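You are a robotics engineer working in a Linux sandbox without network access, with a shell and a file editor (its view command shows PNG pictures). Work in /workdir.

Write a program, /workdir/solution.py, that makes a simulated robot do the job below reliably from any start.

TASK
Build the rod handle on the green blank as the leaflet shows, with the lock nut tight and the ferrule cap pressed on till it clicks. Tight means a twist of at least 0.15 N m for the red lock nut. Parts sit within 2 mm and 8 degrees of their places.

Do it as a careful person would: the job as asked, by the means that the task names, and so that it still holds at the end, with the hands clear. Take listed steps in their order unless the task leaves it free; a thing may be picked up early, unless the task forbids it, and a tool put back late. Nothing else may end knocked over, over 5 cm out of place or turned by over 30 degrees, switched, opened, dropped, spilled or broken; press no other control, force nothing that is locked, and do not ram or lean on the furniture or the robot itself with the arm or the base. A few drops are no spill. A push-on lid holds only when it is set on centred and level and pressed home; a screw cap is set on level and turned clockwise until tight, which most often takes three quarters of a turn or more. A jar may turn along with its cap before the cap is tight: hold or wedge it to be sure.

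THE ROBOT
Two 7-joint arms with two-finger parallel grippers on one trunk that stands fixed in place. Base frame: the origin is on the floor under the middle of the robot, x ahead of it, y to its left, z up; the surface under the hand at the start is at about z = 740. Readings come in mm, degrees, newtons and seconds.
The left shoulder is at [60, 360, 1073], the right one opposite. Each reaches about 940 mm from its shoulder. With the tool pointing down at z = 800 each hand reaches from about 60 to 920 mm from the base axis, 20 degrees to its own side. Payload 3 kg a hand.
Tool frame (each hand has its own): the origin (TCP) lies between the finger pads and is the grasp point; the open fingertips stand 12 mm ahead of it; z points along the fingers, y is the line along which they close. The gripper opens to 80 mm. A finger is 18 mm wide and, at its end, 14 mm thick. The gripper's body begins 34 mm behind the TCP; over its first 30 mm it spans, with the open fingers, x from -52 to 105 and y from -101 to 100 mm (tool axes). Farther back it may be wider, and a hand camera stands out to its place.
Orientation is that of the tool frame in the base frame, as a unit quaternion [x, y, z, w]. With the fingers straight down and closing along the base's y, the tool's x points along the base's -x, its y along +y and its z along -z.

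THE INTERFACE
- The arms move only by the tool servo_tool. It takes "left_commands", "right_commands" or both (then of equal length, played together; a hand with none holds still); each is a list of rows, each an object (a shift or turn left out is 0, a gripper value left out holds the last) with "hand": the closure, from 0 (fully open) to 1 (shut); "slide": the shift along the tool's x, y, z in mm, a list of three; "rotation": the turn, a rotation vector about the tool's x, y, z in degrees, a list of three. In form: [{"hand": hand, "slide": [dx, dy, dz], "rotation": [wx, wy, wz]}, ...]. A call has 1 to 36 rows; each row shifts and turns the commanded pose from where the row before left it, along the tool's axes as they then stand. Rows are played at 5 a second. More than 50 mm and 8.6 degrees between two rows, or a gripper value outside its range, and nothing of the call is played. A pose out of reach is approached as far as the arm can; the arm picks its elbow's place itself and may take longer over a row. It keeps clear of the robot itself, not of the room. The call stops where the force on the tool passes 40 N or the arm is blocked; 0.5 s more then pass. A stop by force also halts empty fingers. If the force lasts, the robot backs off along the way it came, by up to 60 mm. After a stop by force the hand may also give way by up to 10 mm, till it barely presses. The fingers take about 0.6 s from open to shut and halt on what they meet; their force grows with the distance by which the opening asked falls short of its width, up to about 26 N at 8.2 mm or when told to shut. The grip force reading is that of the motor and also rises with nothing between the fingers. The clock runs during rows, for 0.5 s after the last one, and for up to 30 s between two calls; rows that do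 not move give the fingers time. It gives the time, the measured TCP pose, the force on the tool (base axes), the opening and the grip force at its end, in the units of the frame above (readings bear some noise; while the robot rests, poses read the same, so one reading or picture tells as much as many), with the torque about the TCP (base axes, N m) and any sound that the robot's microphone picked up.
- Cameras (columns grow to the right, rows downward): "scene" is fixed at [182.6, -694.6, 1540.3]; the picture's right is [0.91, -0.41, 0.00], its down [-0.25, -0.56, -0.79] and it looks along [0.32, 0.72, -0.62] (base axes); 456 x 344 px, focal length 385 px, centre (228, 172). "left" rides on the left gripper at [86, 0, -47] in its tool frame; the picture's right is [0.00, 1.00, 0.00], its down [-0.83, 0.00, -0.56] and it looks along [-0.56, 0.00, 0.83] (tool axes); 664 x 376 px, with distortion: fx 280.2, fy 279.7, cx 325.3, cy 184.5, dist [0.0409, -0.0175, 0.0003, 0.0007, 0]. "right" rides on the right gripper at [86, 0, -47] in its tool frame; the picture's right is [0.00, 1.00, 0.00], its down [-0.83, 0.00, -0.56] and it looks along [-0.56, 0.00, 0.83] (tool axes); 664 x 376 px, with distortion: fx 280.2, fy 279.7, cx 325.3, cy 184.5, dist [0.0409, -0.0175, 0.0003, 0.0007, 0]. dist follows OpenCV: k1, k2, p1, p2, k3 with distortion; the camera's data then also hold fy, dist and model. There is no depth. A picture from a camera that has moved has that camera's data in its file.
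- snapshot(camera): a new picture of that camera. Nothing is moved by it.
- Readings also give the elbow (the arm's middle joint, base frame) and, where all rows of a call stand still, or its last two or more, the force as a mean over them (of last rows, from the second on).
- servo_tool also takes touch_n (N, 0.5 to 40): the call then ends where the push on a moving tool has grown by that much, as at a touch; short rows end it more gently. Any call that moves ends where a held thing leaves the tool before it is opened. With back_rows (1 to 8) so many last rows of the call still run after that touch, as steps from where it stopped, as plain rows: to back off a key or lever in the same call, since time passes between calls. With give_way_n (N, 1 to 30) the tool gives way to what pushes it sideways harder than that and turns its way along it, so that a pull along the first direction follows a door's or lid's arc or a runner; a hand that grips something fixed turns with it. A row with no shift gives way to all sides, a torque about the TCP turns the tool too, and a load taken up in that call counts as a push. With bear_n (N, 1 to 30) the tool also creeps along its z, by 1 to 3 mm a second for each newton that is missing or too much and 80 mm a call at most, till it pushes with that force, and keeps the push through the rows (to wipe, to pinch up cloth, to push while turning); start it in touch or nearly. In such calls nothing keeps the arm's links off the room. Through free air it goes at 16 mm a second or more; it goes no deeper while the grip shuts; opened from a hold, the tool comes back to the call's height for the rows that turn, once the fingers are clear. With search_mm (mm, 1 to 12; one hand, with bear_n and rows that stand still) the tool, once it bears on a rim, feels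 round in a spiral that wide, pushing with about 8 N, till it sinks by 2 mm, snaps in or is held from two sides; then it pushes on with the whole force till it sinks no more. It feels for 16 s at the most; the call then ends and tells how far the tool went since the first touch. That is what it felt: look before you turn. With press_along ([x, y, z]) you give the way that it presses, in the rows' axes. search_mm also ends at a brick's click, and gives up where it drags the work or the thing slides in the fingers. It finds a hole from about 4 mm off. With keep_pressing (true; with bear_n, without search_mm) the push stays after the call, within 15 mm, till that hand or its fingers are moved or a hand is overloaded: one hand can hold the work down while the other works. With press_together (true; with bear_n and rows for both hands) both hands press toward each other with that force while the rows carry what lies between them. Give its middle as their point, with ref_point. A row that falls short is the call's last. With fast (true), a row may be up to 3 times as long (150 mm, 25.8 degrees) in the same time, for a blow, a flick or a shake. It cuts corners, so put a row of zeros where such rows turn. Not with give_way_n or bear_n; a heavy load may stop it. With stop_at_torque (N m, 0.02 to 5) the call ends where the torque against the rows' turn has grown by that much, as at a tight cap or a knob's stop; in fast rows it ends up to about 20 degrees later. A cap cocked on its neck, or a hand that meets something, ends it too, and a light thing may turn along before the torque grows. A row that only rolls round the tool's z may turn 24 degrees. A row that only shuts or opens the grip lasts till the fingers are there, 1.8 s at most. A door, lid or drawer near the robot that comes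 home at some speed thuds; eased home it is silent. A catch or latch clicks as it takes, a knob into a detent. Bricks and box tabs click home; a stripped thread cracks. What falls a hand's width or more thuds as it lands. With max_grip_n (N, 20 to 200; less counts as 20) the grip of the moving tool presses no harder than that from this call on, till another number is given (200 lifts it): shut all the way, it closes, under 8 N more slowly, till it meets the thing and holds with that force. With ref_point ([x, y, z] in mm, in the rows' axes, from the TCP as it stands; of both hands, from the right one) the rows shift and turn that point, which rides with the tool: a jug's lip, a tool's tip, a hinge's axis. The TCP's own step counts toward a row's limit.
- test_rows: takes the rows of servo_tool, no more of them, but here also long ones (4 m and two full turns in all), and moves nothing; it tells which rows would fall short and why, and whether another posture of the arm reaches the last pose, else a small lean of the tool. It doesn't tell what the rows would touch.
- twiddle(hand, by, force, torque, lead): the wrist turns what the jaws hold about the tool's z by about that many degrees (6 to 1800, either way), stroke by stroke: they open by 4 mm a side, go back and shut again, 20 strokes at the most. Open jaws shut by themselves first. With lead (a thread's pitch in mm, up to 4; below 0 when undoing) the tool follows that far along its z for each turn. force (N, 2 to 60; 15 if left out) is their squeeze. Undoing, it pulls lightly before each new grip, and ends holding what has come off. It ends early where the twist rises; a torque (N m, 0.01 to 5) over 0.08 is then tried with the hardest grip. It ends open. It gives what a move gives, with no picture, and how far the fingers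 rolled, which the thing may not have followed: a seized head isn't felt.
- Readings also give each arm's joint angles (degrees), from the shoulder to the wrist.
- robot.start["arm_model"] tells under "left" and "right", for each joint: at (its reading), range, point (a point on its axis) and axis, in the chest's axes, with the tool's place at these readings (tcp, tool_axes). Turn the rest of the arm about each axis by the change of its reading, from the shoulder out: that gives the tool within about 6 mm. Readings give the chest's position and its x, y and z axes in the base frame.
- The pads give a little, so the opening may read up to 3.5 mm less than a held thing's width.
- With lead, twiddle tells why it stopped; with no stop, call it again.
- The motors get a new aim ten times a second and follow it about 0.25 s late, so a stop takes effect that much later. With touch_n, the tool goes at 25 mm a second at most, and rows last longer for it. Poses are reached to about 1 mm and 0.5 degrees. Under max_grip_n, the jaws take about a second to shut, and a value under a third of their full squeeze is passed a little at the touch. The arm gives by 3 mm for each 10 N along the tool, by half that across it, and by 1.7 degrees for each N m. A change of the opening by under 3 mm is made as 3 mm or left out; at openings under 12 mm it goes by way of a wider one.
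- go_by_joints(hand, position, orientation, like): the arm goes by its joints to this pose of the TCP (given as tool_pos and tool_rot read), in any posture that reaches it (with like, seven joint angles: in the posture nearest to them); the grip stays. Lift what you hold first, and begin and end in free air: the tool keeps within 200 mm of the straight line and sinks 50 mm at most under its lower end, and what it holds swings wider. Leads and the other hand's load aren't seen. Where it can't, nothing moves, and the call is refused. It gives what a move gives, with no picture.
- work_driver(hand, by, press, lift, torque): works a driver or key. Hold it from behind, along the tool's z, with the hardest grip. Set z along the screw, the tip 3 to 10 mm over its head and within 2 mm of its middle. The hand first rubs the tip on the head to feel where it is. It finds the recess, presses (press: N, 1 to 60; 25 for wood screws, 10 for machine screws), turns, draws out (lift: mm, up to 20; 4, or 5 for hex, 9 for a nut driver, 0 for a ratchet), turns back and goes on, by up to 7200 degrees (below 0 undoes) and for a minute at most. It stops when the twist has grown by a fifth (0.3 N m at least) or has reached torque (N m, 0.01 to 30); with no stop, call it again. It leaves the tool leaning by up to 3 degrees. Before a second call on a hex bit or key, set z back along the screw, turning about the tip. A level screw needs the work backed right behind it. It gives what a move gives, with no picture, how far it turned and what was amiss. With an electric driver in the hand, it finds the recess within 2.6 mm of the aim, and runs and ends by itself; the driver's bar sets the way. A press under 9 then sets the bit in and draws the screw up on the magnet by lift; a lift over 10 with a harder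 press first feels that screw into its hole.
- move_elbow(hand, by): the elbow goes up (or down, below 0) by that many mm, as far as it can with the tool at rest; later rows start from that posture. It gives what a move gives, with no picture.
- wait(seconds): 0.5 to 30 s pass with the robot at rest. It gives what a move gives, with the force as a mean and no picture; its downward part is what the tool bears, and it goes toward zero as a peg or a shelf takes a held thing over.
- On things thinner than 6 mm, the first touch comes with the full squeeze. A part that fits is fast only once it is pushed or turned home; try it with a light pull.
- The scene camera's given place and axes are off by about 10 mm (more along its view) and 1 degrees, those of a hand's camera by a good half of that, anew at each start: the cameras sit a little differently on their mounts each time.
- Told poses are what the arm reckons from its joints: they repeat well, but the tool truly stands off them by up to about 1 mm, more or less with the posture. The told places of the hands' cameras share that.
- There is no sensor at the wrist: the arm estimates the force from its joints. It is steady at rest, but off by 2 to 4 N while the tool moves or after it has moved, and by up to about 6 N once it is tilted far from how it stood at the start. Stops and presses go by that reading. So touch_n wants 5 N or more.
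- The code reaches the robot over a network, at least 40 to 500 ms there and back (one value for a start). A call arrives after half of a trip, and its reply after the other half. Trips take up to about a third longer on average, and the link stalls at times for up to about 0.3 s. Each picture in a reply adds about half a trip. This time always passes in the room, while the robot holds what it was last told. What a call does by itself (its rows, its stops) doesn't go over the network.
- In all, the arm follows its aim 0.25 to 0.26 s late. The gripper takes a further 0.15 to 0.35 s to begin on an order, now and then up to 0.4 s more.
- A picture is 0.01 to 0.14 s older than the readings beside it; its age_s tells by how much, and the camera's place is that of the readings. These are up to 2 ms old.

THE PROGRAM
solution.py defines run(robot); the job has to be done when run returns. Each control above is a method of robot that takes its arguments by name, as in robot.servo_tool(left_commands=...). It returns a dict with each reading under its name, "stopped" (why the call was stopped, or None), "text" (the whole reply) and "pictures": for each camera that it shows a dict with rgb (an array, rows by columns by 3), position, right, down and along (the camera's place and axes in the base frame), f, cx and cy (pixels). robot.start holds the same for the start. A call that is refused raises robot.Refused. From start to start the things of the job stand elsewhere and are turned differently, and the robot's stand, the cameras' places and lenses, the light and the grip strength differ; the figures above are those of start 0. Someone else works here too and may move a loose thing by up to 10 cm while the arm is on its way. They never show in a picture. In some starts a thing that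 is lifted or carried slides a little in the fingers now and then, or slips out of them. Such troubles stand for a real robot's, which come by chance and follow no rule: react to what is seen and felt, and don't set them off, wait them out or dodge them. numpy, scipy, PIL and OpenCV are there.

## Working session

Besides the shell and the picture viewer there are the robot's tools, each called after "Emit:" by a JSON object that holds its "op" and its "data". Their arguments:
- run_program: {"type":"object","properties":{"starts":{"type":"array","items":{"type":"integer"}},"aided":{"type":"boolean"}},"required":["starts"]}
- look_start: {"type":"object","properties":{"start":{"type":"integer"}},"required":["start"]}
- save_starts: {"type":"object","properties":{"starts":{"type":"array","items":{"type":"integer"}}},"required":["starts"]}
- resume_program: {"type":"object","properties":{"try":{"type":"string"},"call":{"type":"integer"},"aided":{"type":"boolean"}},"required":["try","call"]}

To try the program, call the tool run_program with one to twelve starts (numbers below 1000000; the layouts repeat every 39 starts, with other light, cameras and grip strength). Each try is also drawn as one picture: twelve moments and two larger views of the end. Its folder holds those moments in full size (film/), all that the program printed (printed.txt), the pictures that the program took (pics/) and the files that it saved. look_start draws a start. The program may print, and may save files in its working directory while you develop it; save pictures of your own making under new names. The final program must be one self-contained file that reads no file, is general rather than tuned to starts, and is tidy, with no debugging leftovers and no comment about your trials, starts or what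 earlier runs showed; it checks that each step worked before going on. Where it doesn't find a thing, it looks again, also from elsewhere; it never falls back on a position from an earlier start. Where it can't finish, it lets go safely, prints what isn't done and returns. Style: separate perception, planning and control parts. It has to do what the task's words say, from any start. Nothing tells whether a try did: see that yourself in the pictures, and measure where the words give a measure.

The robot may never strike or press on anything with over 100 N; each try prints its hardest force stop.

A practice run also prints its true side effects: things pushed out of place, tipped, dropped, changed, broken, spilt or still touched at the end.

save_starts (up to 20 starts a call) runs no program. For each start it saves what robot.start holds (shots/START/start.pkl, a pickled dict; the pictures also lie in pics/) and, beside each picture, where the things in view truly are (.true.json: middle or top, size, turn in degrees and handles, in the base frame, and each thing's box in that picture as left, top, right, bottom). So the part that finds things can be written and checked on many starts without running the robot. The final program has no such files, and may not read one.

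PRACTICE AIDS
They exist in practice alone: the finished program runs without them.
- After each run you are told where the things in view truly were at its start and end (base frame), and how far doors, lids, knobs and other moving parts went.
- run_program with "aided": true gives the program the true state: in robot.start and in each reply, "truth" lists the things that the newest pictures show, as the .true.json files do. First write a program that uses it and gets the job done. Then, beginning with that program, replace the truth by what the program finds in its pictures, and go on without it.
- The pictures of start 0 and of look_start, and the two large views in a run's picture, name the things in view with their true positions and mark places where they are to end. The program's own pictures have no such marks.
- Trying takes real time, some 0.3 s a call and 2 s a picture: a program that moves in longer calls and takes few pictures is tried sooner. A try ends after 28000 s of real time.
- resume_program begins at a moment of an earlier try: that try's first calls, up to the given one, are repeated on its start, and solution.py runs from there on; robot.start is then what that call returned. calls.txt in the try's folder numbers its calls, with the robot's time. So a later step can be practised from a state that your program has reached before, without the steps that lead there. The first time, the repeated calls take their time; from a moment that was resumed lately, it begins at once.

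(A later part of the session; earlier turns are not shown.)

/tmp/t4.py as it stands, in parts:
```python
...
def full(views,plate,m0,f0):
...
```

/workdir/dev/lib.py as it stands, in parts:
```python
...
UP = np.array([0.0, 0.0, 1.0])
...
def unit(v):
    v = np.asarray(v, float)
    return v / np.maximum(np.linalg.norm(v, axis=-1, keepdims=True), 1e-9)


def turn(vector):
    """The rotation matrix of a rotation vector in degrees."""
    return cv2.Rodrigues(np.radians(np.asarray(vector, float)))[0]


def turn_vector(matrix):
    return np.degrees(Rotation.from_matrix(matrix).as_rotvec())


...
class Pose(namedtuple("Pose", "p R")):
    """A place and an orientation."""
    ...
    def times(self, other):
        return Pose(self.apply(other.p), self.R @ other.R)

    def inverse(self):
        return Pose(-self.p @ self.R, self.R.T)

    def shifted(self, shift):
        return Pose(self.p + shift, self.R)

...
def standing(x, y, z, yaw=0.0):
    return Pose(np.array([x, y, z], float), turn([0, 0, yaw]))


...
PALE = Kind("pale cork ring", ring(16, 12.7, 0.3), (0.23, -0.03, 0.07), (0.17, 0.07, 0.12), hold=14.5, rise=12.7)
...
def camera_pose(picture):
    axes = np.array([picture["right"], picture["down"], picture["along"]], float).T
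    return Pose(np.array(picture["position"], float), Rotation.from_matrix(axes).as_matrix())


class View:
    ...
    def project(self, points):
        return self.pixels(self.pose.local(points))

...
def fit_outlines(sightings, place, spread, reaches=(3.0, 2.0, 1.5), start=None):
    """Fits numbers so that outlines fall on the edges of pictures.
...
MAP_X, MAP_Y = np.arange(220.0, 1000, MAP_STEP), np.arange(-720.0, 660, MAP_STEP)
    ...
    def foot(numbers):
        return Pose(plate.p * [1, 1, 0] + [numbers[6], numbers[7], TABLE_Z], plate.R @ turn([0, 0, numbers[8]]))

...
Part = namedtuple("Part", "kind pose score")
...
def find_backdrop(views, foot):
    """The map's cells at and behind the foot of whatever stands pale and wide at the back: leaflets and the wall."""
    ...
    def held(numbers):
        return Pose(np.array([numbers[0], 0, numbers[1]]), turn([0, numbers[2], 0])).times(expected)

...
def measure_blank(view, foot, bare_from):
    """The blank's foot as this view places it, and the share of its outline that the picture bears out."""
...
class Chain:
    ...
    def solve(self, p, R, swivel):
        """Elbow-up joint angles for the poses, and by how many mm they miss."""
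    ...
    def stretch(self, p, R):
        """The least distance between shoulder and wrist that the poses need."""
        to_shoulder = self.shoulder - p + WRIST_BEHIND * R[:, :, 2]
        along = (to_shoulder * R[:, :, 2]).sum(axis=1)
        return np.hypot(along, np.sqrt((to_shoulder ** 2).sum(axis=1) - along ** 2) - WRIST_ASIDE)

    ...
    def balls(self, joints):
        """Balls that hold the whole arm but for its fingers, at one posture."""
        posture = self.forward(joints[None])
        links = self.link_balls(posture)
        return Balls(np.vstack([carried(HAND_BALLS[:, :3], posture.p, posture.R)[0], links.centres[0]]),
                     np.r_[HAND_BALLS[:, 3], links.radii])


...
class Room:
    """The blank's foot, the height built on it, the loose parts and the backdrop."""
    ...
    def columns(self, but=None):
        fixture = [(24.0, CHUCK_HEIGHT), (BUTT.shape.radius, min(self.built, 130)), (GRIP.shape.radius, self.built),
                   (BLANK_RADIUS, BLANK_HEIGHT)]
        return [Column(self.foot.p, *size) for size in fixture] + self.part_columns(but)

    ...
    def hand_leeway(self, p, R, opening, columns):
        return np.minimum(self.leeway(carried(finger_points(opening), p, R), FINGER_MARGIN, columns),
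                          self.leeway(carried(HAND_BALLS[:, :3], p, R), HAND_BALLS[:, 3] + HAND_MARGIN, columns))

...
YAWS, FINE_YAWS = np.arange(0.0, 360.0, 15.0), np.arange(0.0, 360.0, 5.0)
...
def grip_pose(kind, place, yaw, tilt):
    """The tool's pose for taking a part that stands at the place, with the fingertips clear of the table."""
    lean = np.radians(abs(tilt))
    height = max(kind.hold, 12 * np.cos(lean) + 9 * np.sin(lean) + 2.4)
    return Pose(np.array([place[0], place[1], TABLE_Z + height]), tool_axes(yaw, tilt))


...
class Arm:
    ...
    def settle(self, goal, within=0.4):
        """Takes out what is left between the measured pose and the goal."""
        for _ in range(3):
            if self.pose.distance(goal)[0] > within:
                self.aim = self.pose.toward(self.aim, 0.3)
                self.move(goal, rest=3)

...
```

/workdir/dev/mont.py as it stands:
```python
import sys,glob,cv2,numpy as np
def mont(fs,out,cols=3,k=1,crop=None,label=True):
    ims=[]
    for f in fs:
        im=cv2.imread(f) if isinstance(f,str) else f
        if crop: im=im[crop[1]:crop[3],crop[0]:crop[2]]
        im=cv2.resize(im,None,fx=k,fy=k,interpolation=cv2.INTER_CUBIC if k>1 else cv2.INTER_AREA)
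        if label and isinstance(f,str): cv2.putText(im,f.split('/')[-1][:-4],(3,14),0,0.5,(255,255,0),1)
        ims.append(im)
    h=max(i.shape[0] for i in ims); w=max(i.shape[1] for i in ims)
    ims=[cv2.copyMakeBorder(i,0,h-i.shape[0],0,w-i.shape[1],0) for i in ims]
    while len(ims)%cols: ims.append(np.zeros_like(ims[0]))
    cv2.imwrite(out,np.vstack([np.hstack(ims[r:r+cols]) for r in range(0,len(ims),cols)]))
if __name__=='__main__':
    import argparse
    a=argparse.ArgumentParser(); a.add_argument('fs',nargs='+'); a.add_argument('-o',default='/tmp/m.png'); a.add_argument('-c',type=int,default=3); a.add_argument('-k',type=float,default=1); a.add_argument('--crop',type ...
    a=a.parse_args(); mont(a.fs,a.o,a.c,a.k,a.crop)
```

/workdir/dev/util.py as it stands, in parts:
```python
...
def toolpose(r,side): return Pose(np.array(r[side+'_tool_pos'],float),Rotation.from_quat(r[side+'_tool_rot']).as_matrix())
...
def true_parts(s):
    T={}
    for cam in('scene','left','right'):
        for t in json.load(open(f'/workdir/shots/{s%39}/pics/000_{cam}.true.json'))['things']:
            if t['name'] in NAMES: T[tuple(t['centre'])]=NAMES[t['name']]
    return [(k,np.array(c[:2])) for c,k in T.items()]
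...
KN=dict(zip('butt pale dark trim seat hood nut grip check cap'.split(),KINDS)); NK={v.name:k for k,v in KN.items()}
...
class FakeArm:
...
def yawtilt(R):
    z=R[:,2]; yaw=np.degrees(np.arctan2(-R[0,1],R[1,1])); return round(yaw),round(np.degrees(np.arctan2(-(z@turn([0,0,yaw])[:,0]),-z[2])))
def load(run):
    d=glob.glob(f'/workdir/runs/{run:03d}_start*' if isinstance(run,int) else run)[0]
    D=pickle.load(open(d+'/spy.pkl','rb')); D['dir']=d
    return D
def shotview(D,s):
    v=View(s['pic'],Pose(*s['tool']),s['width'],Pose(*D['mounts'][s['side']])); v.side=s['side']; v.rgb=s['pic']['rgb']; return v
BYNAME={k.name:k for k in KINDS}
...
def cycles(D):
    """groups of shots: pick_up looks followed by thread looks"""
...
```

View /tmp/m.png

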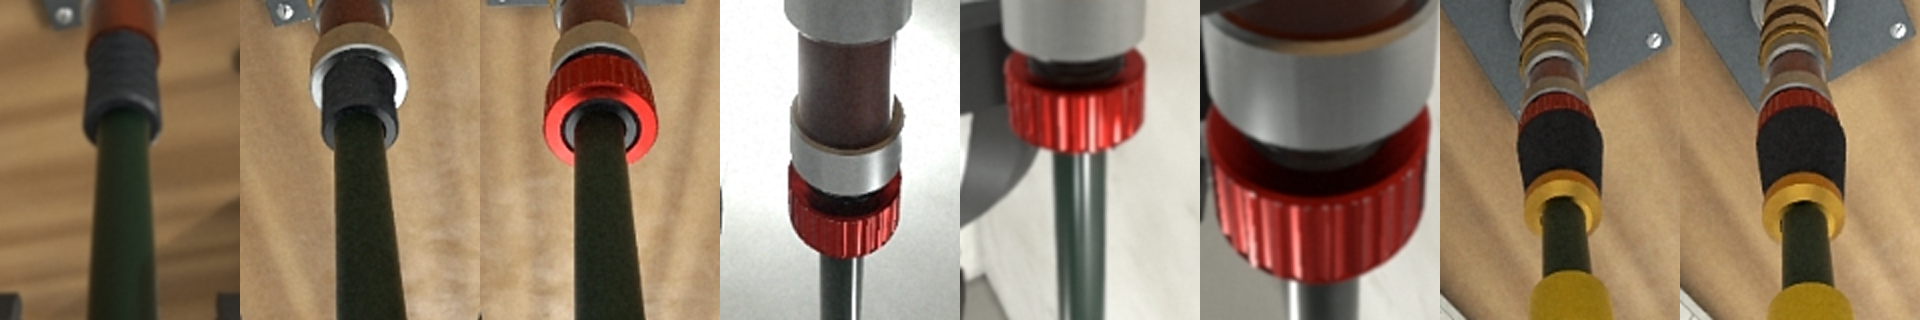

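```bash
cd /workdir && sed -n 4,64p runs/020_start8/notes.txt | grep -E "^\[" | grep -vE "heard None" | cut -c1-100 | sed -E 's/ +/ /g'; cat > /tmp/a.py <<'E'
from util import *
D=load('/workdir/runs/020_start8'); foot=Pose(*D['feet']['left']); ims=[]
S=[c[-1] for c in cycles(D) if len(c)==7][:9]
for s in S:
    v=shotview(D,s); u=v.project(foot.p+(s['built']+5)*UP).astype(int); x0=np.clip(u[0]-35,0,664-70); y0=np.clip(u[1]-60,0,376-100)
    ims.append(cv2.resize(np.ascontiguousarray(v.rgb[y0:y0+100,x0:x0+70,::-1]),None,fx=3,fy=3,interpolation=cv2.INTER_CUBIC))
cv2.imwrite('/tmp/m.png',np.hstack(ims))
E
dev/py /tmp/a.py
```

```text
[26] rubber butt ring right cost 0.3 seen [ 0.1 -0.1 0. ] 0.60
[31] grip [ 0.9 -1. -0.1] 29.9
[35] held [ 3.1 0. -2.2] -0.0 0.44 blank [-0.2 -0.1 0. ] 0.84
[41] touch at [-0.2 0.1 -4.2] [0.4 0.3 1.1] stopped in row 6 (right hand): the force on the tool
[42] search [-2.4 0.5 -5.3] stopped in row 3 (right hand): it sank and bears again, or is held f
[43] down False [-2.2 0.7 -5.5] [0.6 0.7 0.2] 29.9
[45] heard thud, thud
[51] pale cork ring right cost 0.1 seen [0.3 0.4 0. ] 0.76
[56] grip [1.3 0.1 1.1] 31.3
[60] held [ 0.1 0. -1.3] -0.5 0.35 blank [-0.3 0.1 0. ] 0.84
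[65] down True [ -0.5 0.9 -44.4] [-1.8 3.1 1.2] 31.3
[67] heard thud
[74] dark cork ring left cost 0.4 seen [-1. -1. 0.] 0.76
[79] grip [ 0.7 -0.1 0.2] 30.8
[83] held [-0.5 0. 0.1] -1.1 0.61 blank [-0.4 0.1 0. ] 0.72
[90] down True [ 0.6 0.2 -42.6] [-0.9 0.3 0.5] 30.8
[92] heard thud
[98] pale cork ring left cost 0.1 seen [-0.5 -0.9 0. ] 0.78
[103] grip [ 0.2 -0.1 0. ] 30.8
[107] held [-0.7 0. -0.5] -0.9 0.58 blank [-0.4 0.1 0. ] 0.72
[114] down True [ 0.2 0.3 -42.3] [-0.3 -0.6 1. ] 30.8
[116] heard thud
[122] pale cork ring left cost 0.2 seen [-0. -0.7 0. ] 0.76
[127] grip [-0.2 0.3 0.2] 31.1
[131] held [-1. 0. 0.1] -1.2 0.51 blank [-0.1 0.2 0. ] 0.75
[138] down True [ -0.4 -0.1 -42.5] [ 2.1 -2. 3.4] 31.1
[140] heard thud
[146] dark cork ring left cost 5.0 seen [0.3 0.2 0. ] 0.01
[146] MISHAP the dark cork ring was no longer there
[155] parts 9 of 9 []
[158] dark cork ring right cost 6.1 seen [0.6 0.2 0. ] 0.68
[163] grip [ 0.5 -1.1 -0. ] 30.9
[167] held [ 0.3 0. -0.8] -0.8 0.39 blank [-0.3 -0.2 0. ] 0.87
[171] down True [ 0.6 0.5 -42.9] [3.4 2.4 1.7] 30.9
[173] heard thud
[180] pale cork ring left cost 1.8 seen [-0.5 -0.1 0. ] 0.70
[185] grip [-0.2 0.5 -0.2] 30.9
[189] held [-0.9 0. -0.2] -0.4 0.57 blank [-0.4 0.6 0. ] 0.80
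[193] down True [ -0.1 -0.5 -43.7] [-0.7 -0.2 1.1] 30.9
[195] heard thud
[201] gold trim ring left cost 0.2 seen [-0.3 -0.6 0. ] 0.77
[206] grip [-0.3 0.3 -0.2] 28.7
[210] held [ 2.6 0. -2.3] 1.0 0.57 blank [-0.5 0.2 0. ] 0.75
[217] down True [ -0.1 -0.2 -42.6] [0.2 0.4 1. ] 28.7
[219] heard thud
[225] reel seat left cost 0.2 seen [-0.5 -0.4 0. ] 0.64
[230] grip [-0.1 0.3 -0.8] 18.9
[234] held [0.2 0. 0. ] 0.6 0.65 blank [-0.4 0.3 0. ] 0.63
[238] down True [ 0. -0.5 -88.3] [1.2 1.3 1.1] 18.9
[247] sliding hood right cost 0.3 seen [0.5 0.7 0. ] 0.69
[252] grip [1. 0.1 0.2] 26.2
[256] held [ 0.6 0. -1.1] -0.1 0.32 blank [-0.1 0.1 0. ] 0.77
```

View /tmp/m.png

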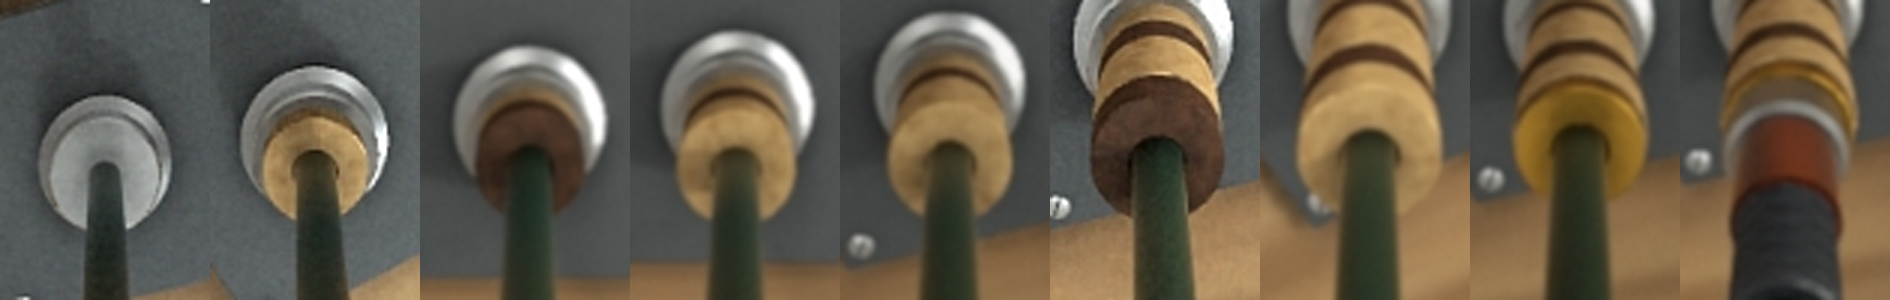

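```bash
cd /workdir
cat > /tmp/a.py <<'E'
from util import *
rows=[]
for run,sts in (('018',(1,2,4)),('020',(3,5,6,8,9,10,11,12,13,14))):
  for st in sts:
    D=load(f'/workdir/runs/{run}_start{st}'); L=D['log']
    for c in cycles(D):
        if len(c)<7: continue
        A,B,C,T1,T2,T3,T4=c; kind=BYNAME[A['loc']['kind']]; V=[shotview(D,s) for s in c[:6]]
        seen=Pose(*C['loc']['seen'][1]); touched=any('search_mm' in k for n,k,r in L[T2['call']:T3['call']])
        def fit(vs,z):
            return fit_outlines([(v,kind.shape) for v in vs],lambda n,v,_:v.pose.inverse().times(seen.shifted(n)),[3,3,z],(2.5,1.5,1.5))[0]
        R=V[2].tool.R; held=V[2].tool.inverse().times(seen); foot=Pose(*T2['loc']['foot']); foot0=Pose(*D['feet'][A['side']])
        RT=V[5].tool.R; lev=lambda R:np.array([unit(R[:,0]*[1,1,0]+1e-9),R[:,1]]).T
        e3=((foot.p-V[5].tool.times(held).p)*[1,1,0])@lev(RT); e2=((foot.p-V[4].tool.times(held).p)*[1,1,0])@lev(RT)
        f2=measure_blank(V[4],foot0,max(T2['built']+15,150))[0]
        rows.append(dict(st=st,kind=NK[kind.name],side=A['side'],touched=touched,e3=e3,e2=e2,hy=held.p[1],B=fit(V[1:2],1e-3)@lev(R),AB=fit(V[:2],3)@lev(R),C=fit(V[2:3],1e-3)@lev(R),bl=(foot.p-foot0.p)@lev(RT),bl2=(f2.p-foot0.p)@lev(RT),depth=V[5].tool.p[2]-V[4].tool.p[2],tilt=yawtilt(R)[1]))
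pickle.dump(rows,open('/tmp/rows.pkl','wb'))
print(len(rows),sum(r['touched'] for r in rows))
for r in rows:
    if r['touched']: print(r['st'],r['kind'],r['tilt'],'e3',r['e3'].round(1),'e2',r['e2'].round(1),'hy %.1f'%r['hy'],'B',r['B'][0].round(1),'AB',r['AB'][0].round(1),'bl',r['bl'].round(1),int(r['depth']))
E
dev/py /tmp/a.py | sed -E 's/ +/ /g'
```

```text
164 45
1 pale 0 e3 [0.6 0.5] e2 [ 1. -0.5] hy -1.3 B -0.3 AB -0.1 bl [-0.3 0. ] -44
1 pale 0 e3 [0.1 0.6] e2 [0.4 0.2] hy -1.3 B -0.7 AB 0.1 bl [ 0.4 -0.3] -42
1 pale 0 e3 [-0. 0.8] e2 [-1.4 -0.6] hy -1.5 B -0.7 AB 0.6 bl [-0.3 0.4] -42
1 dark 0 e3 [0.5 1.1] e2 [-1.2 -1. ] hy -1.6 B -0.6 AB 1.6 bl [-0. 0.5] -42
1 grip 0 e3 [-0. -0.7] e2 [-0.3 0.2] hy 0.7 B -0.2 AB 1.0 bl [-0.5 -0.1] -49
2 butt 0 e3 [ 0.1 -0.1] e2 [0.6 0.3] hy 0.4 B 0.0 AB 0.9 bl [ 0.1 -0.3] -44
2 grip 0 e3 [-0.4 -0.5] e2 [-0.1 0.7] hy 0.7 B 0.2 AB 0.6 bl [-0.1 -0.2] -11
2 cap 0 e3 [0.4 0.4] e2 [0.1 1.3] hy 0.5 B -0.2 AB 0.1 bl [-0.4 -0.4] -13
4 butt -24 e3 [1.1 0.1] e2 [ 0.5 -0.4] hy -1.1 B 0.3 AB 1.4 bl [-0.1 0.6] -46
4 pale 0 e3 [0.5 0.4] e2 [ 0.4 -0.2] hy -1.1 B -0.2 AB 0.1 bl [-0.5 0.6] -43
3 butt 0 e3 [0.3 0.6] e2 [-0.9 -0.2] hy -0.9 B 0.2 AB 0.8 bl [1.3 0. ] -46
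3 dark 0 e3 [0.4 0.3] e2 [-1.1 -0.5] hy -1.1 B -0.0 AB 0.3 bl [ 1.3 -0.4] -43
3 pale 0 e3 [-0.1 -0. ] e2 [-1.9 -0.6] hy -0.0 B -0.2 AB -0.1 bl [ 1.1 -0. ] -43
3 pale -8 e3 [-0.9 0.3] e2 [-1.4 -0.4] hy -0.8 B -0.0 AB -0.2 bl [-0. -0.4] -44
3 dark 0 e3 [-0.2 0.4] e2 [-1. -0.2] hy -0.6 B 0.1 AB 0.2 bl [ 1.3 -0.1] -13
5 butt -16 e3 [0.2 0.6] e2 [-0.2 -0.6] hy -0.5 B 0.1 AB 2.1 bl [-0.5 0. ] -44
5 pale 32 e3 [ 2. -0.8] e2 [0.4 2. ] hy 1.5 B 0.3 AB 0.2 bl [ 0.5 -1.1] -66
5 grip 0 e3 [0.9 0.3] e2 [0.1 0.5] hy 0.2 B 0.1 AB 0.7 bl [-0.4 0.1] -52
5 cap 0 e3 [ 0.4 -0.9] e2 [0.7 0.5] hy 1.4 B -0.6 AB 1.0 bl [0. 0.1] -12
6 grip 0 e3 [ 0.3 -0.7] e2 [1.4 0.9] hy 1.0 B -0.1 AB 0.7 bl [-1. -0.2] -51
6 check 48 e3 [ 0.1 -0.2] e2 [0.5 0.7] hy 0.8 B 0.1 AB 0.1 bl [-0.6 -0.2] -35
8 butt 0 e3 [ 0.2 -1.3] e2 [-0.1 0.5] hy 1.0 B -0.5 AB 1.5 bl [0.1 0.1] -5
8 grip 0 e3 [-0. -0.9] e2 [-0.5 0.5] hy 0.7 B 0.1 AB 1.7 bl [0.1 0.2] -12
8 cap 0 e3 [ 0.4 -0.6] e2 [-0.3 0.7] hy 0.9 B -0.6 AB 0.9 bl [-0.1 0.2] -12
9 butt 0 e3 [0.2 0.7] e2 [-0.4 -0.2] hy -0.8 B -0.1 AB 0.7 bl [ 0.2 -0.1] -44
9 dark 0 e3 [0.1 1.2] e2 [-0.7 -0.2] hy -1.4 B -0.1 AB 0.2 bl [ 0.5 -0.2] -42
9 dark 0 e3 [0.2 0.1] e2 [-0.5 -0.8] hy -0.5 B -0.2 AB 0.1 bl [0.2 0.1] -43
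10 butt 40 e3 [ 0.2 -0.4] e2 [-0. 1.] hy 0.6 B -0.1 AB 0.3 bl [-0.2 -0.2] -78
10 pale 0 e3 [-0.4 0.6] e2 [0.5 0.5] hy -0.1 B -0.6 AB 0.4 bl [-1. 0.] -44
11 butt 8 e3 [0.2 0.1] e2 [ 0.2 -0. ] hy 0.3 B 0.2 AB 0.9 bl [-0.5 0. ] -44
11 dark 0 e3 [ 0.6 -0.1] e2 [-1.3 1. ] hy 0.8 B -0.2 AB 0.5 bl [ 0.1 -1.5] -44
11 grip 0 e3 [0.5 0. ] e2 [1. 0.8] hy 0.7 B 0.1 AB 0.5 bl [-0.4 -0.1] -50
11 cap 16 e3 [-0.8 0.3] e2 [-0.4 0.3] hy 0.2 B 0.1 AB 0.1 bl [ 0.5 -0.6] -12
12 butt 0 e3 [ 0.2 -0.2] e2 [0.8 0.2] hy 0.7 B -0.5 AB 1.2 bl [-0.1 -0.2] -44
12 pale 0 e3 [ 0.9 -0.8] e2 [0.2 1.1] hy 1.1 B 0.0 AB -0.6 bl [ 0.3 -0.2] -45
12 trim 0 e3 [ 0.3 -0.4] e2 [0.1 1.1] hy 1.1 B -0.2 AB 0.5 bl [-0.4 -0.5] -44
12 check 0 e3 [ 1.2 -1.1] e2 [0.6 0.8] hy 1.5 B 0.3 AB 0.2 bl [ 0.3 -0.2] -39
12 cap -8 e3 [0.7 0. ] e2 [0.2 1.1] hy 0.4 B 0.3 AB -0.7 bl [0.8 0. ] -12
13 butt 0 e3 [-0.1 -0.4] e2 [-0.6 0.3] hy 0.7 B -0.2 AB 1.3 bl [-0.1 -0.2] -45
13 pale 0 e3 [ 0. -0.7] e2 [-0.2 0.7] hy 1.2 B -0.2 AB 0.1 bl [ 0.1 -0.3] -43
13 trim 0 e3 [ 0.1 -0.4] e2 [1.4 0.2] hy 0.9 B 0.0 AB 0.6 bl [-0.5 -0.5] -42
13 grip 0 e3 [-0.5 -0.2] e2 [0.5 1.7] hy 0.7 B 0.2 AB 0.5 bl [ 0.1 -0.4] -51
13 cap 0 e3 [0.8 0.5] e2 [ 0.8 -0.3] hy -0.8 B -0.3 AB 0.1 bl [ 0.3 -0.2] -13
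14 trim 0 e3 [-0.2 0.8] e2 [-0.1 -0.6] hy -1.3 B 0.3 AB 2.0 bl [-1.4 0.1] -43
14 cap 0 e3 [1.2 0.4] e2 [ 0.6 -1.3] hy -0.8 B 0.0 AB -0.1 bl [ 0.3 -0.1] -12
```

```bash
cd /workdir && cat > /tmp/a.py <<'E'
from util import *
P=[];Tt=[];S=[]
for st in (3,5,6,9,10,11,12,13,14):
    D=load(f'/workdir/runs/020_start{st}'); L=D['log']; cmd={}; at={}
    for i,(n,k,r) in enumerate(L):
        if n=='go_by_joints': cmd[k['hand']]=Pose(np.array(k['position']),Rotation.from_quat(k['orientation']).as_matrix())
        if n=='servo_tool':
            for sd in('left','right'):
                if sd+'_commands' in k and sd in cmd:
                    for row in k[sd+'_commands']: cmd[sd]=cmd[sd].times(Pose(np.array(row.get('slide',[0,0,0.])),turn(row.get('rotation',[0,0,0]))))
                    if r['stopped']: cmd.pop(sd)
        at[i+1]=dict(cmd)
    for c in cycles(D):
        if len(c)<7: continue
        sd=c[0]['side']; e=[s['tool'][0]-at[s['call']][sd].p if sd in at[s['call']] else np.full(3,np.nan) for s in c]
        P.append(e[:3]); Tt.append(e[3:])
        rd=[np.array(L[i-1][2][sd+'_tool_pos'])-at[i][sd].p for i in range(c[3]['call']+1,c[4]['call']) if sd in at[i]]
        goal=Pose(*c[4]['loc']['over']).p
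        if st in(3,12) and len(S)<12: S.append(1); print(st,'T1',e[3].round(1),'settle errs',[x[:2].round(1).tolist() for x in rd],'T2',e[4][:2].round(1),'pose-goal',[(np.array(L[i-1][2][sd+'_tool_pos'])-goal)[:2].round(1).tolist() for i in range(c[3]['call']+1,c[4]['call'])])
P=np.array(P);Tt=np.array(Tt)
for nm,a in(('A',P[:,0]),('B',P[:,1]),('C',P[:,2]),('B-A',P[:,1]-P[:,0]),('C-B',P[:,2]-P[:,1]),('T1',Tt[:,0]),('T2',Tt[:,1]),('T3',Tt[:,2]),('T2-T1',Tt[:,1]-Tt[:,0]),('T3-T2',Tt[:,2]-Tt[:,1]),('T4-T3',Tt[:,3]-Tt[:,2])): print(nm,np.nanmean(a,0),np.nanstd(a,0))
E
dev/py /tmp/a.py | sed -E 's/ +/ /g'
```

```text
3 T1 [ 0.2 1.3 -0.3] settle errs [[0.2, 0.1], [0.5, 0.6], [-0.1, 0.3], [-0.5, 0.2]] T2 [-0. 1.2] pose-goal [[0.3, 0.7], [0.4, 0.6], [-0.5, -0.2], [-0.5, -0.1]]
3 T1 [ 0.2 1.4 -0.1] settle errs [[-0.5, -0.0], [0.2, 0.1], [-0.3, -0.2], [-0.1, 0.1]] T2 [0.1 1.2] pose-goal [[-0.7, -0.0], [0.6, 0.1], [-0.4, -0.2], [0.1, 0.2]]
3 T1 [0.2 1. 0. ] settle errs [[0.0, 0.2], [-0.1, -0.0]] T2 [0.4 1.2] pose-goal [[0.3, 0.6], [-0.1, -0.1]]
3 T1 [ 0.9 1.8 -0.1] settle errs [[0.1, 0.0], [0.3, 0.4], [-0.2, -0.1], [0.0, 0.4]] T2 [0.4 1.9] pose-goal [[0.2, 0.5], [0.2, 0.5], [-0.5, -0.3], [0.1, 0.4]]
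3 T1 [ 0.4 1.3 -0.3] settle errs [[-0.5, 0.1], [-0.1, -0.2], [0.1, -0.6], [-0.1, -0.4]] T2 [0.5 0.9] pose-goal [[-0.3, 0.2], [0.3, -0.3], [0.3, -0.4], [-0.2, 0.2]]
3 T1 [0.7 1.6 0.1] settle errs [[0.3, 0.2], [0.0, 0.0], [-0.1, -0.3], [-0.6, -0.3]] T2 [0.1 0.8] pose-goal [[0.2, -0.5], [-0.3, -0.3], [-0.2, -0.4], [-0.6, 0.0]]
12 T1 [0.3 0.2 0. ] settle errs [[0.2, 0.2]] T2 [0.6 0.2] pose-goal [[0.3, 0.0]]
12 T1 [ 0.3 0.1 -0.1] settle errs [[-0.0, 0.7]] T2 [0. 0.7] pose-goal [[-0.2, 0.3]]
12 T1 [ 0.5 -0.1 -0.2] settle errs [[0.2, -0.1], [0.5, -0.6], [0.1, -0.4], [-0.2, -0.3]] T2 [ 0.6 -0.5] pose-goal [[0.2, -0.5], [0.3, -0.6], [-0.3, 0.1], [-0.4, 0.1]]
12 T1 [ 0.5 0.4 -0. ] settle errs [[-0.1, 0.3], [0.2, 0.8], [0.2, -0.3], [-0.1, -0.5]] T2 [ 0.3 -0.4] pose-goal [[0.4, 0.6], [0.4, 0.6], [0.2, -0.9], [-0.3, -0.4]]
12 T1 [1.5 0.1 0.1] settle errs [[-0.5, 0.6], [-0.4, 0.5]] T2 [0.7 0.6] pose-goal [[-0.8, 0.8], [-0.1, 0.0]]
12 T1 [ 0. -0.1 -0.3] settle errs [[0.2, -0.2], [0.1, -0.1]] T2 [0. 0.2] pose-goal [[0.0, 0.4], [-0.1, 0.2]]
A [-0.03 0.17 0.2 ] [0.61 0.62 0.4 ]
B [-0.09 0.2 0.14] [0.6 0.62 0.42]
C [-0.02 0.21 0.19] [0.64 0.62 0.45]
B-A [-0.06 0.03 -0.06] [0.33 0.36 0.35]
C-B [0.07 0.01 0.05] [0.36 0.33 0.38]
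T1 [-0.02 0.18 0.04] [0.67 0.68 0.32]
T2 [-0.08 0.2 0.01] [0.7 0.61 0.36]
T3 [0.14 0.1 0.31] [0.55 0.5 0.47]
T2-T1 [-0.06 0.01 -0.02] [0.39 0.38 0.4 ]
T3-T2 [ 0.29 -0.03 0.29] [0.44 0.48 0.55]
T4-T3 [-0.1 -0.02 -0.08] [0.36 0.31 0.28]
```

```bash
cd /workdir && cat > /tmp/a.py <<'E'
from util import *
for st in (3,5,9,12,14):
    D=load(f'/workdir/runs/020_start{st}'); L=D['log']
    for sd in('left','right'):
        E=[];Et=[];Ps=[]
        for s in D['shots']:
            if s['side']!=sd: continue
            j=s['call']-2
            while L[j][0]=='snapshot': j-=1
            r=toolpose(L[j][2],sd); e=s['tool'][0]-r.p; E.append(e); Et.append(e@r.R); Ps.append(np.r_[r.p,yawtilt(r.R)])
        E=np.array(E);Et=np.array(Et); print(st,sd,len(E),'base',E.mean(0),E.std(0),'tool',Et.mean(0),Et.std(0))
        if st==3 and sd=='left':
            for e,p in list(zip(E,Ps))[3:26]: print('   ',p.round(),e.round(1))
E
dev/py /tmp/a.py | sed -E 's/ +/ /g'
```

```text
3 left 56 base [ 0.24 0.85 -0.12] [0.46 0.57 0.26] tool [0.92 0.38 0.13] [0.44 0.38 0.21]
 [ 712. 123. 1052. -20. 0.] [-0.2 0.4 0. ]
 [ 712. 123. 1052. 50. 0.] [ 0.4 -0.6 -0.2]
 [723. 293. 817. -60. 0.] [-0.1 1.1 -0.1]
 [722. 293. 782. -60. 0.] [ 0.4 1.3 -0.1]
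 [722. 292. 757. -60. 0.] [-0.1 1.2 -0.4]
 [ 716. 122. 1052. -75. 0.] [ 0.3 1.3 -0.2]
 [ 715. 123. 1030. -75. 0.] [ 0.4 1. -0.2]
 [715. 122. 984. -75. 0.] [ 0.2 1.1 -0.2]
 [715. 122. 984. -75. 0.] [-0.2 1.1 -0.2]
 [659. 234. 814. -45. 0.] [-0.1 0.7 0.1]
 [658. 235. 777. -45. 0.] [-0.3 0.8 -0.3]
 [658. 235. 754. -45. 0.] [ 0. 1. -0.3]
 [ 716. 121. 1049. -75. 0.] [ 0.2 0.9 -0.1]
 [ 715. 122. 1028. -75. 0.] [ 0.1 1.1 -0.2]
 [715. 121. 986. -75. 0.] [ 0.6 1.2 -0.2]
 [715. 121. 986. -75. 0.] [ 0.6 1.1 -0.1]
 [735. 382. 815. -45. 0.] [ 0.1 0.7 -0.2]
 [734. 382. 776. -45. 0.] [-0.2 0.6 -0.1]
 [733. 382. 755. -45. 0.] [-0.1 0.8 -0.2]
 [ 717. 121. 1049. -90. 0.] [ 0.4 1.2 -0.3]
 [ 716. 122. 1029. -90. 0.] [ 0.5 1.3 -0.3]
 [715. 121. 985. -90. 0.] [ 1.1 1.2 -0.3]
 [715. 121. 985. -90. 0.] [ 0.8 1. -0.4]
3 right 13 base [ 0.07 -0.18 0.19] [0.46 0.26 0.19] tool [ 0.23 -0.29 -0.13] [0.22 0.41 0.13]
5 left 59 base [-0.28 0.3 0.25] [0.41 0.28 0.16] tool [ 0.18 -0.19 -0.26] [0.45 0.37 0.19]
5 right 59 base [0.23 0.71 0.17] [0.53 0.9 0.17] tool [-0.22 -0.94 -0.11] [0.45 0.69 0.23]
9 left 60 base [ 0.35 0.28 -0.19] [0.38 0.28 0.21] tool [0.14 0.43 0.2 ] [0.28 0.37 0.21]
9 right 15 base [ 0.07 -0.15 0.62] [0.28 0.39 0.22] tool [ 0.34 -0.13 -0.57] [0.29 0.34 0.19]
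12 left 89 base [0.36 0.11 0.03] [0.34 0.24 0.19] tool [-0.22 -0.13 -0.04] [0.36 0.34 0.19]
12 right 31 base [0.92 0.06 0.2 ] [0.53 0.26 0.15] tool [-0.09 -0.91 -0.14] [0.26 0.5 0.28]
14 left 56 base [-0.26 -0.27 0.08] [0.37 0.45 0.23] tool [-0.44 0.01 -0.07] [0.43 0.35 0.2 ]
14 right 71 base [-0.58 0.06 -0.03] [0.58 0.38 0.24] tool [-0.55 0.4 0.07] [0.51 0.31 0.2 ]
```

```bash
cd /workdir && cat > /tmp/a.py <<'E'
from util import *
EE={'cam':[],'read':[],'ang':[]}
for st in (3,5,9,12,14):
    D=load(f'/workdir/runs/020_start{st}'); L=D['log']; cmd={}; at={}
    for i,(n,k,r) in enumerate(L):
        if n=='go_by_joints': cmd[k['hand']]=Pose(np.array(k['position']),Rotation.from_quat(k['orientation']).as_matrix())
        if n=='servo_tool':
            for sd in('left','right'):
                if sd+'_commands' in k and sd in cmd:
                    for row in k[sd+'_commands']: cmd[sd]=cmd[sd].times(Pose(np.array(row.get('slide',[0,0,0.])),turn(row.get('rotation',[0,0,0]))))
                    if r['stopped']: cmd.pop(sd)
        at[i+1]=dict(cmd)
    for sd in('left','right'):
        C=[];S=[]
        for s in D['shots']:
            if s['side']!=sd: continue
            j=s['call']-2
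            while L[j][0]=='snapshot': j-=1
            C.append(toolpose(L[j][2],sd).inverse().times(camera_pose(s['pic']))); S.append((s,toolpose(L[j][2],sd)))
        m=Pose(np.mean([c.p for c in C],0),Rotation.from_matrix([c.R for c in C]).mean().as_matrix())
        m5=Pose(np.mean([c.p for c in C[:5]],0),Rotation.from_matrix([c.R for c in C[:5]]).mean().as_matrix())
        c0=toolpose(D['start'],sd).inverse().times(camera_pose(D['start']['pictures'][sd]))
        print(st,sd,m.p,turn_vector(m.R),'sd',np.std([c.p for c in C],0),np.std([turn_vector(m.R.T@c.R) for c in C],0),'start',c0.p-m.p,turn_vector(m.R.T@c0.R),'five',m.times(m5.inverse()).p)
        for s,r in S:
            if sd in at[s['call']] and s['tag'] in('pick_up',):
                t=camera_pose(s['pic']).times(m.inverse()); a=at[s['call']][sd]; EE['cam'].append(t.p-a.p); EE['read'].append(r.p-a.p); EE['ang'].append(turn_vector(t.R@a.R.T))
for k,v in EE.items(): print(k,np.mean(v,0),np.std(v,0))
print(np.corrcoef(np.array(EE['cam'])[:,0],np.array(EE['read'])[:,0])[0,1])
E
dev/py /tmp/a.py | sed -E 's/ +/ /g'; dev/py -c "
from util import *
D=load('/workdir/runs/020_start3'); p=D['shots'][9]['pic']; print({k:v for k,v in p.items() if k!='rgb'}); print({k:v for k,v in D['start']['pictures']['left'].items() if k!='rgb'},D['start']['left_tool_pos'],D['start']['left_tool_rot'])"
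```

```text
3 left [ 85.71 0.71 -47.68] [-26.88 -26.77 87.01] sd [0.43 0.36 0.19] [0.06 0.06 0.05] start [-0.91 -0.25 -0.12] [-0.01 -0.11 -0.05] five [0.33 0.39 0.06]
3 right [ 82.21 0.06 -43.86] [-26.86 -26.85 86.97] sd [0.23 0.39 0.09] [0.07 0.06 0.04] start [-0.21 0.34 0.16] [-0.02 -0.02 0.03] five [ 0.04 0.11 -0.06]
5 left [ 86.09 0.5 -47.63] [-26.81 -26.81 87.03] sd [0.47 0.39 0.21] [0.06 0.05 0.05] start [-0.2 0.27 0.23] [ 0.02 -0.05 0.01] five [ 0.05 -0.08 -0.08]
5 right [ 85.62 0.12 -48.11] [-26.79 -26.77 87.03] sd [0.46 0.73 0.23] [0.04 0.05 0.04] start [0.28 1.05 0.21] [-0.07 -0.05 0.04] five [-0.41 -0.31 0.02]
9 left [ 85.28 0.21 -47.6 ] [-26.83 -26.74 87.15] sd [0.27 0.39 0.17] [0.08 0.05 0.04] start [-0.08 -0.41 -0.1 ] [-0.07 0.01 0.06] five [-0.04 0.18 0.19]
9 right [ 85.5 -0.31 -48.14] [-26.91 -26.74 87.14] sd [0.3 0.26 0.2 ] [0.04 0.1 0.05] start [-0.3 0.21 0.64] [-0.05 -0.05 0.01] five [-0.04 0.01 -0.1 ]
12 left [ 85.18 0.47 -47.64] [-26.8 -26.76 87.1 ] sd [0.35 0.36 0.18] [0.05 0.05 0.05] start [0.22 0.03 0.04] [ 0. 0.04 -0.05] five [-0.23 -0.1 0.13]
12 right [ 85.17 -0.26 -48.14] [-26.83 -26.8 87.1 ] sd [0.25 0.51 0.3 ] [0.04 0.05 0.04] start [0.03 0.93 0.04] [ 0.06 -0.02 -0.01] five [-0.19 -0.6 0.09]
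14 left [ 85.94 -0.19 -47.5 ] [-26.78 -26.81 87.02] sd [0.39 0.32 0.21] [0.07 0.05 0.05] start [ 0.46 -0. 0.1 ] [-0.02 0.01 0.04] five [-0.16 0.02 -0.16]
14 right [ 85.88 0.21 -47.87] [-26.79 -26.78 87.05] sd [0.5 0.28 0.21] [0.05 0.07 0.05] start [ 0.52 -0.31 -0.13] [ 0.04 -0.1 -0.07] five [-0.36 0.22 -0.05]
cam [0. 0.08 0.2 ] [0.45 0.42 0.36]
read [ 0.04 -0.05 0.2 ] [0.29 0.33 0.35]
ang [ 0. -0.01 -0.01] [0.15 0.12 0.14]
0.5520931445793454
{'position': array([ 702.9,   19.8, 1094.3]), 'right': array([-0.96, -0.28, -0.  ]), 'down': array([-0.24,  0.79,  0.56]), 'along': array([-0.16,  0.54, -0.83]), 'f': 280.2, 'cx': 325.3, 'cy': 184.5, 'fy': 279.7, 'dist': array([ 0.04, -0.02,  0.  ,  0.  ,  0.  ]), 'model': 'radial', 'age_s': 0.085}
{'position': array([ 421.1,  298.8, 1246.8]), 'right': array([-0.,  1.,  0.]), 'down': array([0.83, 0.  , 0.56]), 'along': array([ 0.56,  0.  , -0.83]), 'f': 280.2, 'cx': 325.3, 'cy': 184.5, 'fy': 279.7, 'dist': array([ 0.04, -0.02,  0.  ,  0.  ,  0.  ]), 'model': 'radial', 'age_s': 0.07} [505.9, 298.6, 1199.0] [-0.001, 1.0, 0.001, 0.0]
```

```bash
cd /workdir && cat > /tmp/a.py <<'E'
from util import *
for st in (3,5,9,12,14):
    D=load(f'/workdir/runs/020_start{st}'); L=D['log']
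    for sd in('left','right'):
        A=[];b=[];T=[];dt=[]
        for s in D['shots']:
            if s['side']!=sd: continue
            j=s['call']-2
            while L[j][0]=='snapshot': j-=1
            r=toolpose(L[j][2],sd); A.append(np.c_[r.R,np.eye(3)]); b.append(camera_pose(s['pic']).p-r.p); T.append(s['tag'])
        A=np.vstack(A); b=np.concatenate(b); x=np.linalg.solve(A.T@A+np.diag([0,0,0,1e-2,1e-2,1]),A.T@b); res=(b-A@x).reshape(-1,3)
        print(st,sd,'tool',x[:3],'base',x[3:],'res',res.std(0),'successive',np.diff(res,axis=0).std(0)/1.41)
E
dev/py /tmp/a.py | sed -E 's/ +/ /g'
```

```text
3 left tool [ 85.83 0.09 -47.52] base [0.78 0.25 0.12] res [0.21 0.16 0.17] successive [0.2 0.16 0.17]
3 right tool [ 82.65 -0.16 -43.52] base [0.58 0.32 0.19] res [0.19 0.19 0.1 ] successive [0.24 0.2 0.11]
5 left tool [ 85.77 0.02 -47.33] base [-0.18 0.81 0.28] res [0.14 0.18 0.18] successive [0.12 0.18 0.15]
5 right tool [ 85.79 -0.02 -47.42] base [-0.19 0.81 0.73] res [0.16 0.2 0.15] successive [0.16 0.17 0.16]
9 left tool [ 85.76 0.09 -47.4 ] base [ 0.61 -0.24 0.16] res [0.18 0.16 0.16] successive [0.18 0.17 0.15]
9 right tool [ 85.96 -0.04 -47.84] base [ 0.63 -0.26 0.13] res [0.17 0.17 0.19] successive [0.13 0.16 0.18]
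12 left tool [ 85.8 0.08 -47.43] base [0.57 0.63 0.2 ] res [0.19 0.18 0.18] successive [0.15 0.18 0.16]
12 right tool [ 85.84 0. -47.67] base [0.6 0.66 0.51] res [0.17 0.14 0.15] successive [0.13 0.14 0.17]
14 left tool [ 85.81 -0. -47.44] base [-0.47 -0.21 0.07] res [0.16 0.15 0.18] successive [0.15 0.14 0.17]
14 right tool [ 85.77 -0. -47.35] base [-0.53 -0.18 0.53] res [0.18 0.19 0.16] successive [0.17 0.17 0.15]
```

```bash
cd /workdir
cat > /tmp/a.py <<'E'
from util import *
import lib
for st in (3,5,8,9,12,13):
    D=load(f'/workdir/runs/020_start{st}'); L=D['log']; P0=true_parts(st)
    seen=set()
    for i,(n,k,r) in enumerate(L):
        for t in r.get('truth',[]):
            if t['name'] in NK and t['centre'][2]<780 and t['tilt']==0 and abs(t['centre'][2]-740-BYNAME[t['name']].shape.height/2)<1.2:
                c=np.array(t['centre'][:2]); d=min(np.linalg.norm(c-p) for kk,p in P0 if kk==NK[t['name']])
                if d>10 and NK[t['name']] not in seen: seen.add(NK[t['name']]); print(st,i+1,NK[t['name']],c,round(d),'nearest other',round(min(np.linalg.norm(c-p) for kk,p in P0)))
def setup(st,done):
    D=load(f'/workdir/runs/020_start{st}'); foot=Pose(*D['feet']['left']); vs=[shotview(D,s) for s in D['shots'][:4]]
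    room=Room(foot,find_backdrop(vs,foot)); arms=[FakeArm(D['start'],s) for s in('left','right')]
    return D,room,arms,vs
ims=[]
for st,place,keep in((3,(900,90),'trim seat hood grip check nut cap'),(9,(817,40),'trim seat hood grip check nut cap')):
    D,room,arms,vs=setup(st,6); room.built=110
    room.parts=[Part(KN[k],standing(*c,740),1) for k,c in true_parts(st) if k in keep]; part=Part(PALE,standing(*place,740),1); room.parts.append(part)
    for arm in arms:
        other=arms[arm is arms[0]].chain.balls(arms[arm is arms[0]].joints)
        G=[grip_pose(PALE,part.pose.p,y,t) for t in range(-56,57,4) for y in FINE_YAWS]; p,R=map(np.array,zip(*G))
        hg=room.hand_leeway(p,R,39,room.columns(part)); stt=arm.chain.stretch(p,R)
        print(st,arm.side,'hand ok',(hg>=0).sum(),'min stretch',stt.min().round(),'min stretch with hand ok',stt[hg>=0].min().round(),[(yawtilt(R[i]),stt[i].round()) for i in np.argsort(np.where(hg>=0,stt,999))[:4]])
    s=[s for s in D['shots'] if s['tag']=='survey'][-10 if st==3 else -10]; ims.append(shotview(D,s).rgb[...,::-1])
    bd=(room.backdrop==0); print('backdrop x at y',[(y,MAP_X[bd[:,int((y-MAP_Y[0])/2)].argmax()]) for y in range(-20,240,20)])
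cv2.imwrite('/tmp/m.png',np.hstack(ims))
E
dev/py /tmp/a.py | sed -E 's/np.float64//g'
```

```text
3 172 pale [900.  90.] 96 nearest other 96
5 369 grip [ 626. -105.] 65 nearest other 55
8 45 seat [466. 140.] 29 nearest other 29
9 146 dark [556. 253.] 76 nearest other 60
12 143 dark [698. 259.] 65 nearest other 65
13 25 butt [667.  58.] 60 nearest other 60
3 left hand ok 977 min stretch 712.0 min stretch with hand ok 712.0 [((145, 52), (712.0)), ((150, 48), (712.0)), ((150, 52), (712.0)), ((140, 56), (712.0))]
3 right hand ok 977 min stretch 779.0 min stretch with hand ok 779.0 [((-150, 48), (779.0)), ((-155, 48), (779.0)), ((-165, 52), (779.0)), ((-145, 48), (779.0))]
backdrop x at y [(-20, (220.0)), (0, (220.0)), (20, (220.0)), (40, (220.0)), (60, (220.0)), (80, (220.0)), (100, (220.0)), (120, (220.0)), (140, (220.0)), (160, (932.0)), (180, (928.0)), (200, (926.0)), (220, (926.0))]
9 left hand ok 222 min stretch 656.0 min stretch with hand ok 700.0 [((130, 16), (700.0)), ((-50, -16), (700.0)), ((-55, -16), (702.0)), ((125, 16), (702.0))]
9 right hand ok 222 min stretch 688.0 min stretch with hand ok 745.0 [((85, -20), (745.0)), ((90, -20), (750.0)), ((85, -16), (751.0)), ((90, -16), (754.0))]
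backdrop x at y [(-20, (220.0)), (0, (220.0)), (20, (220.0)), (40, (898.0)), (60, (898.0)), (80, (898.0)), (100, (900.0)), (120, (900.0)), (140, (900.0)), (160, (902.0)), (180, (902.0)), (200, (902.0)), (220, (904.0))]
```

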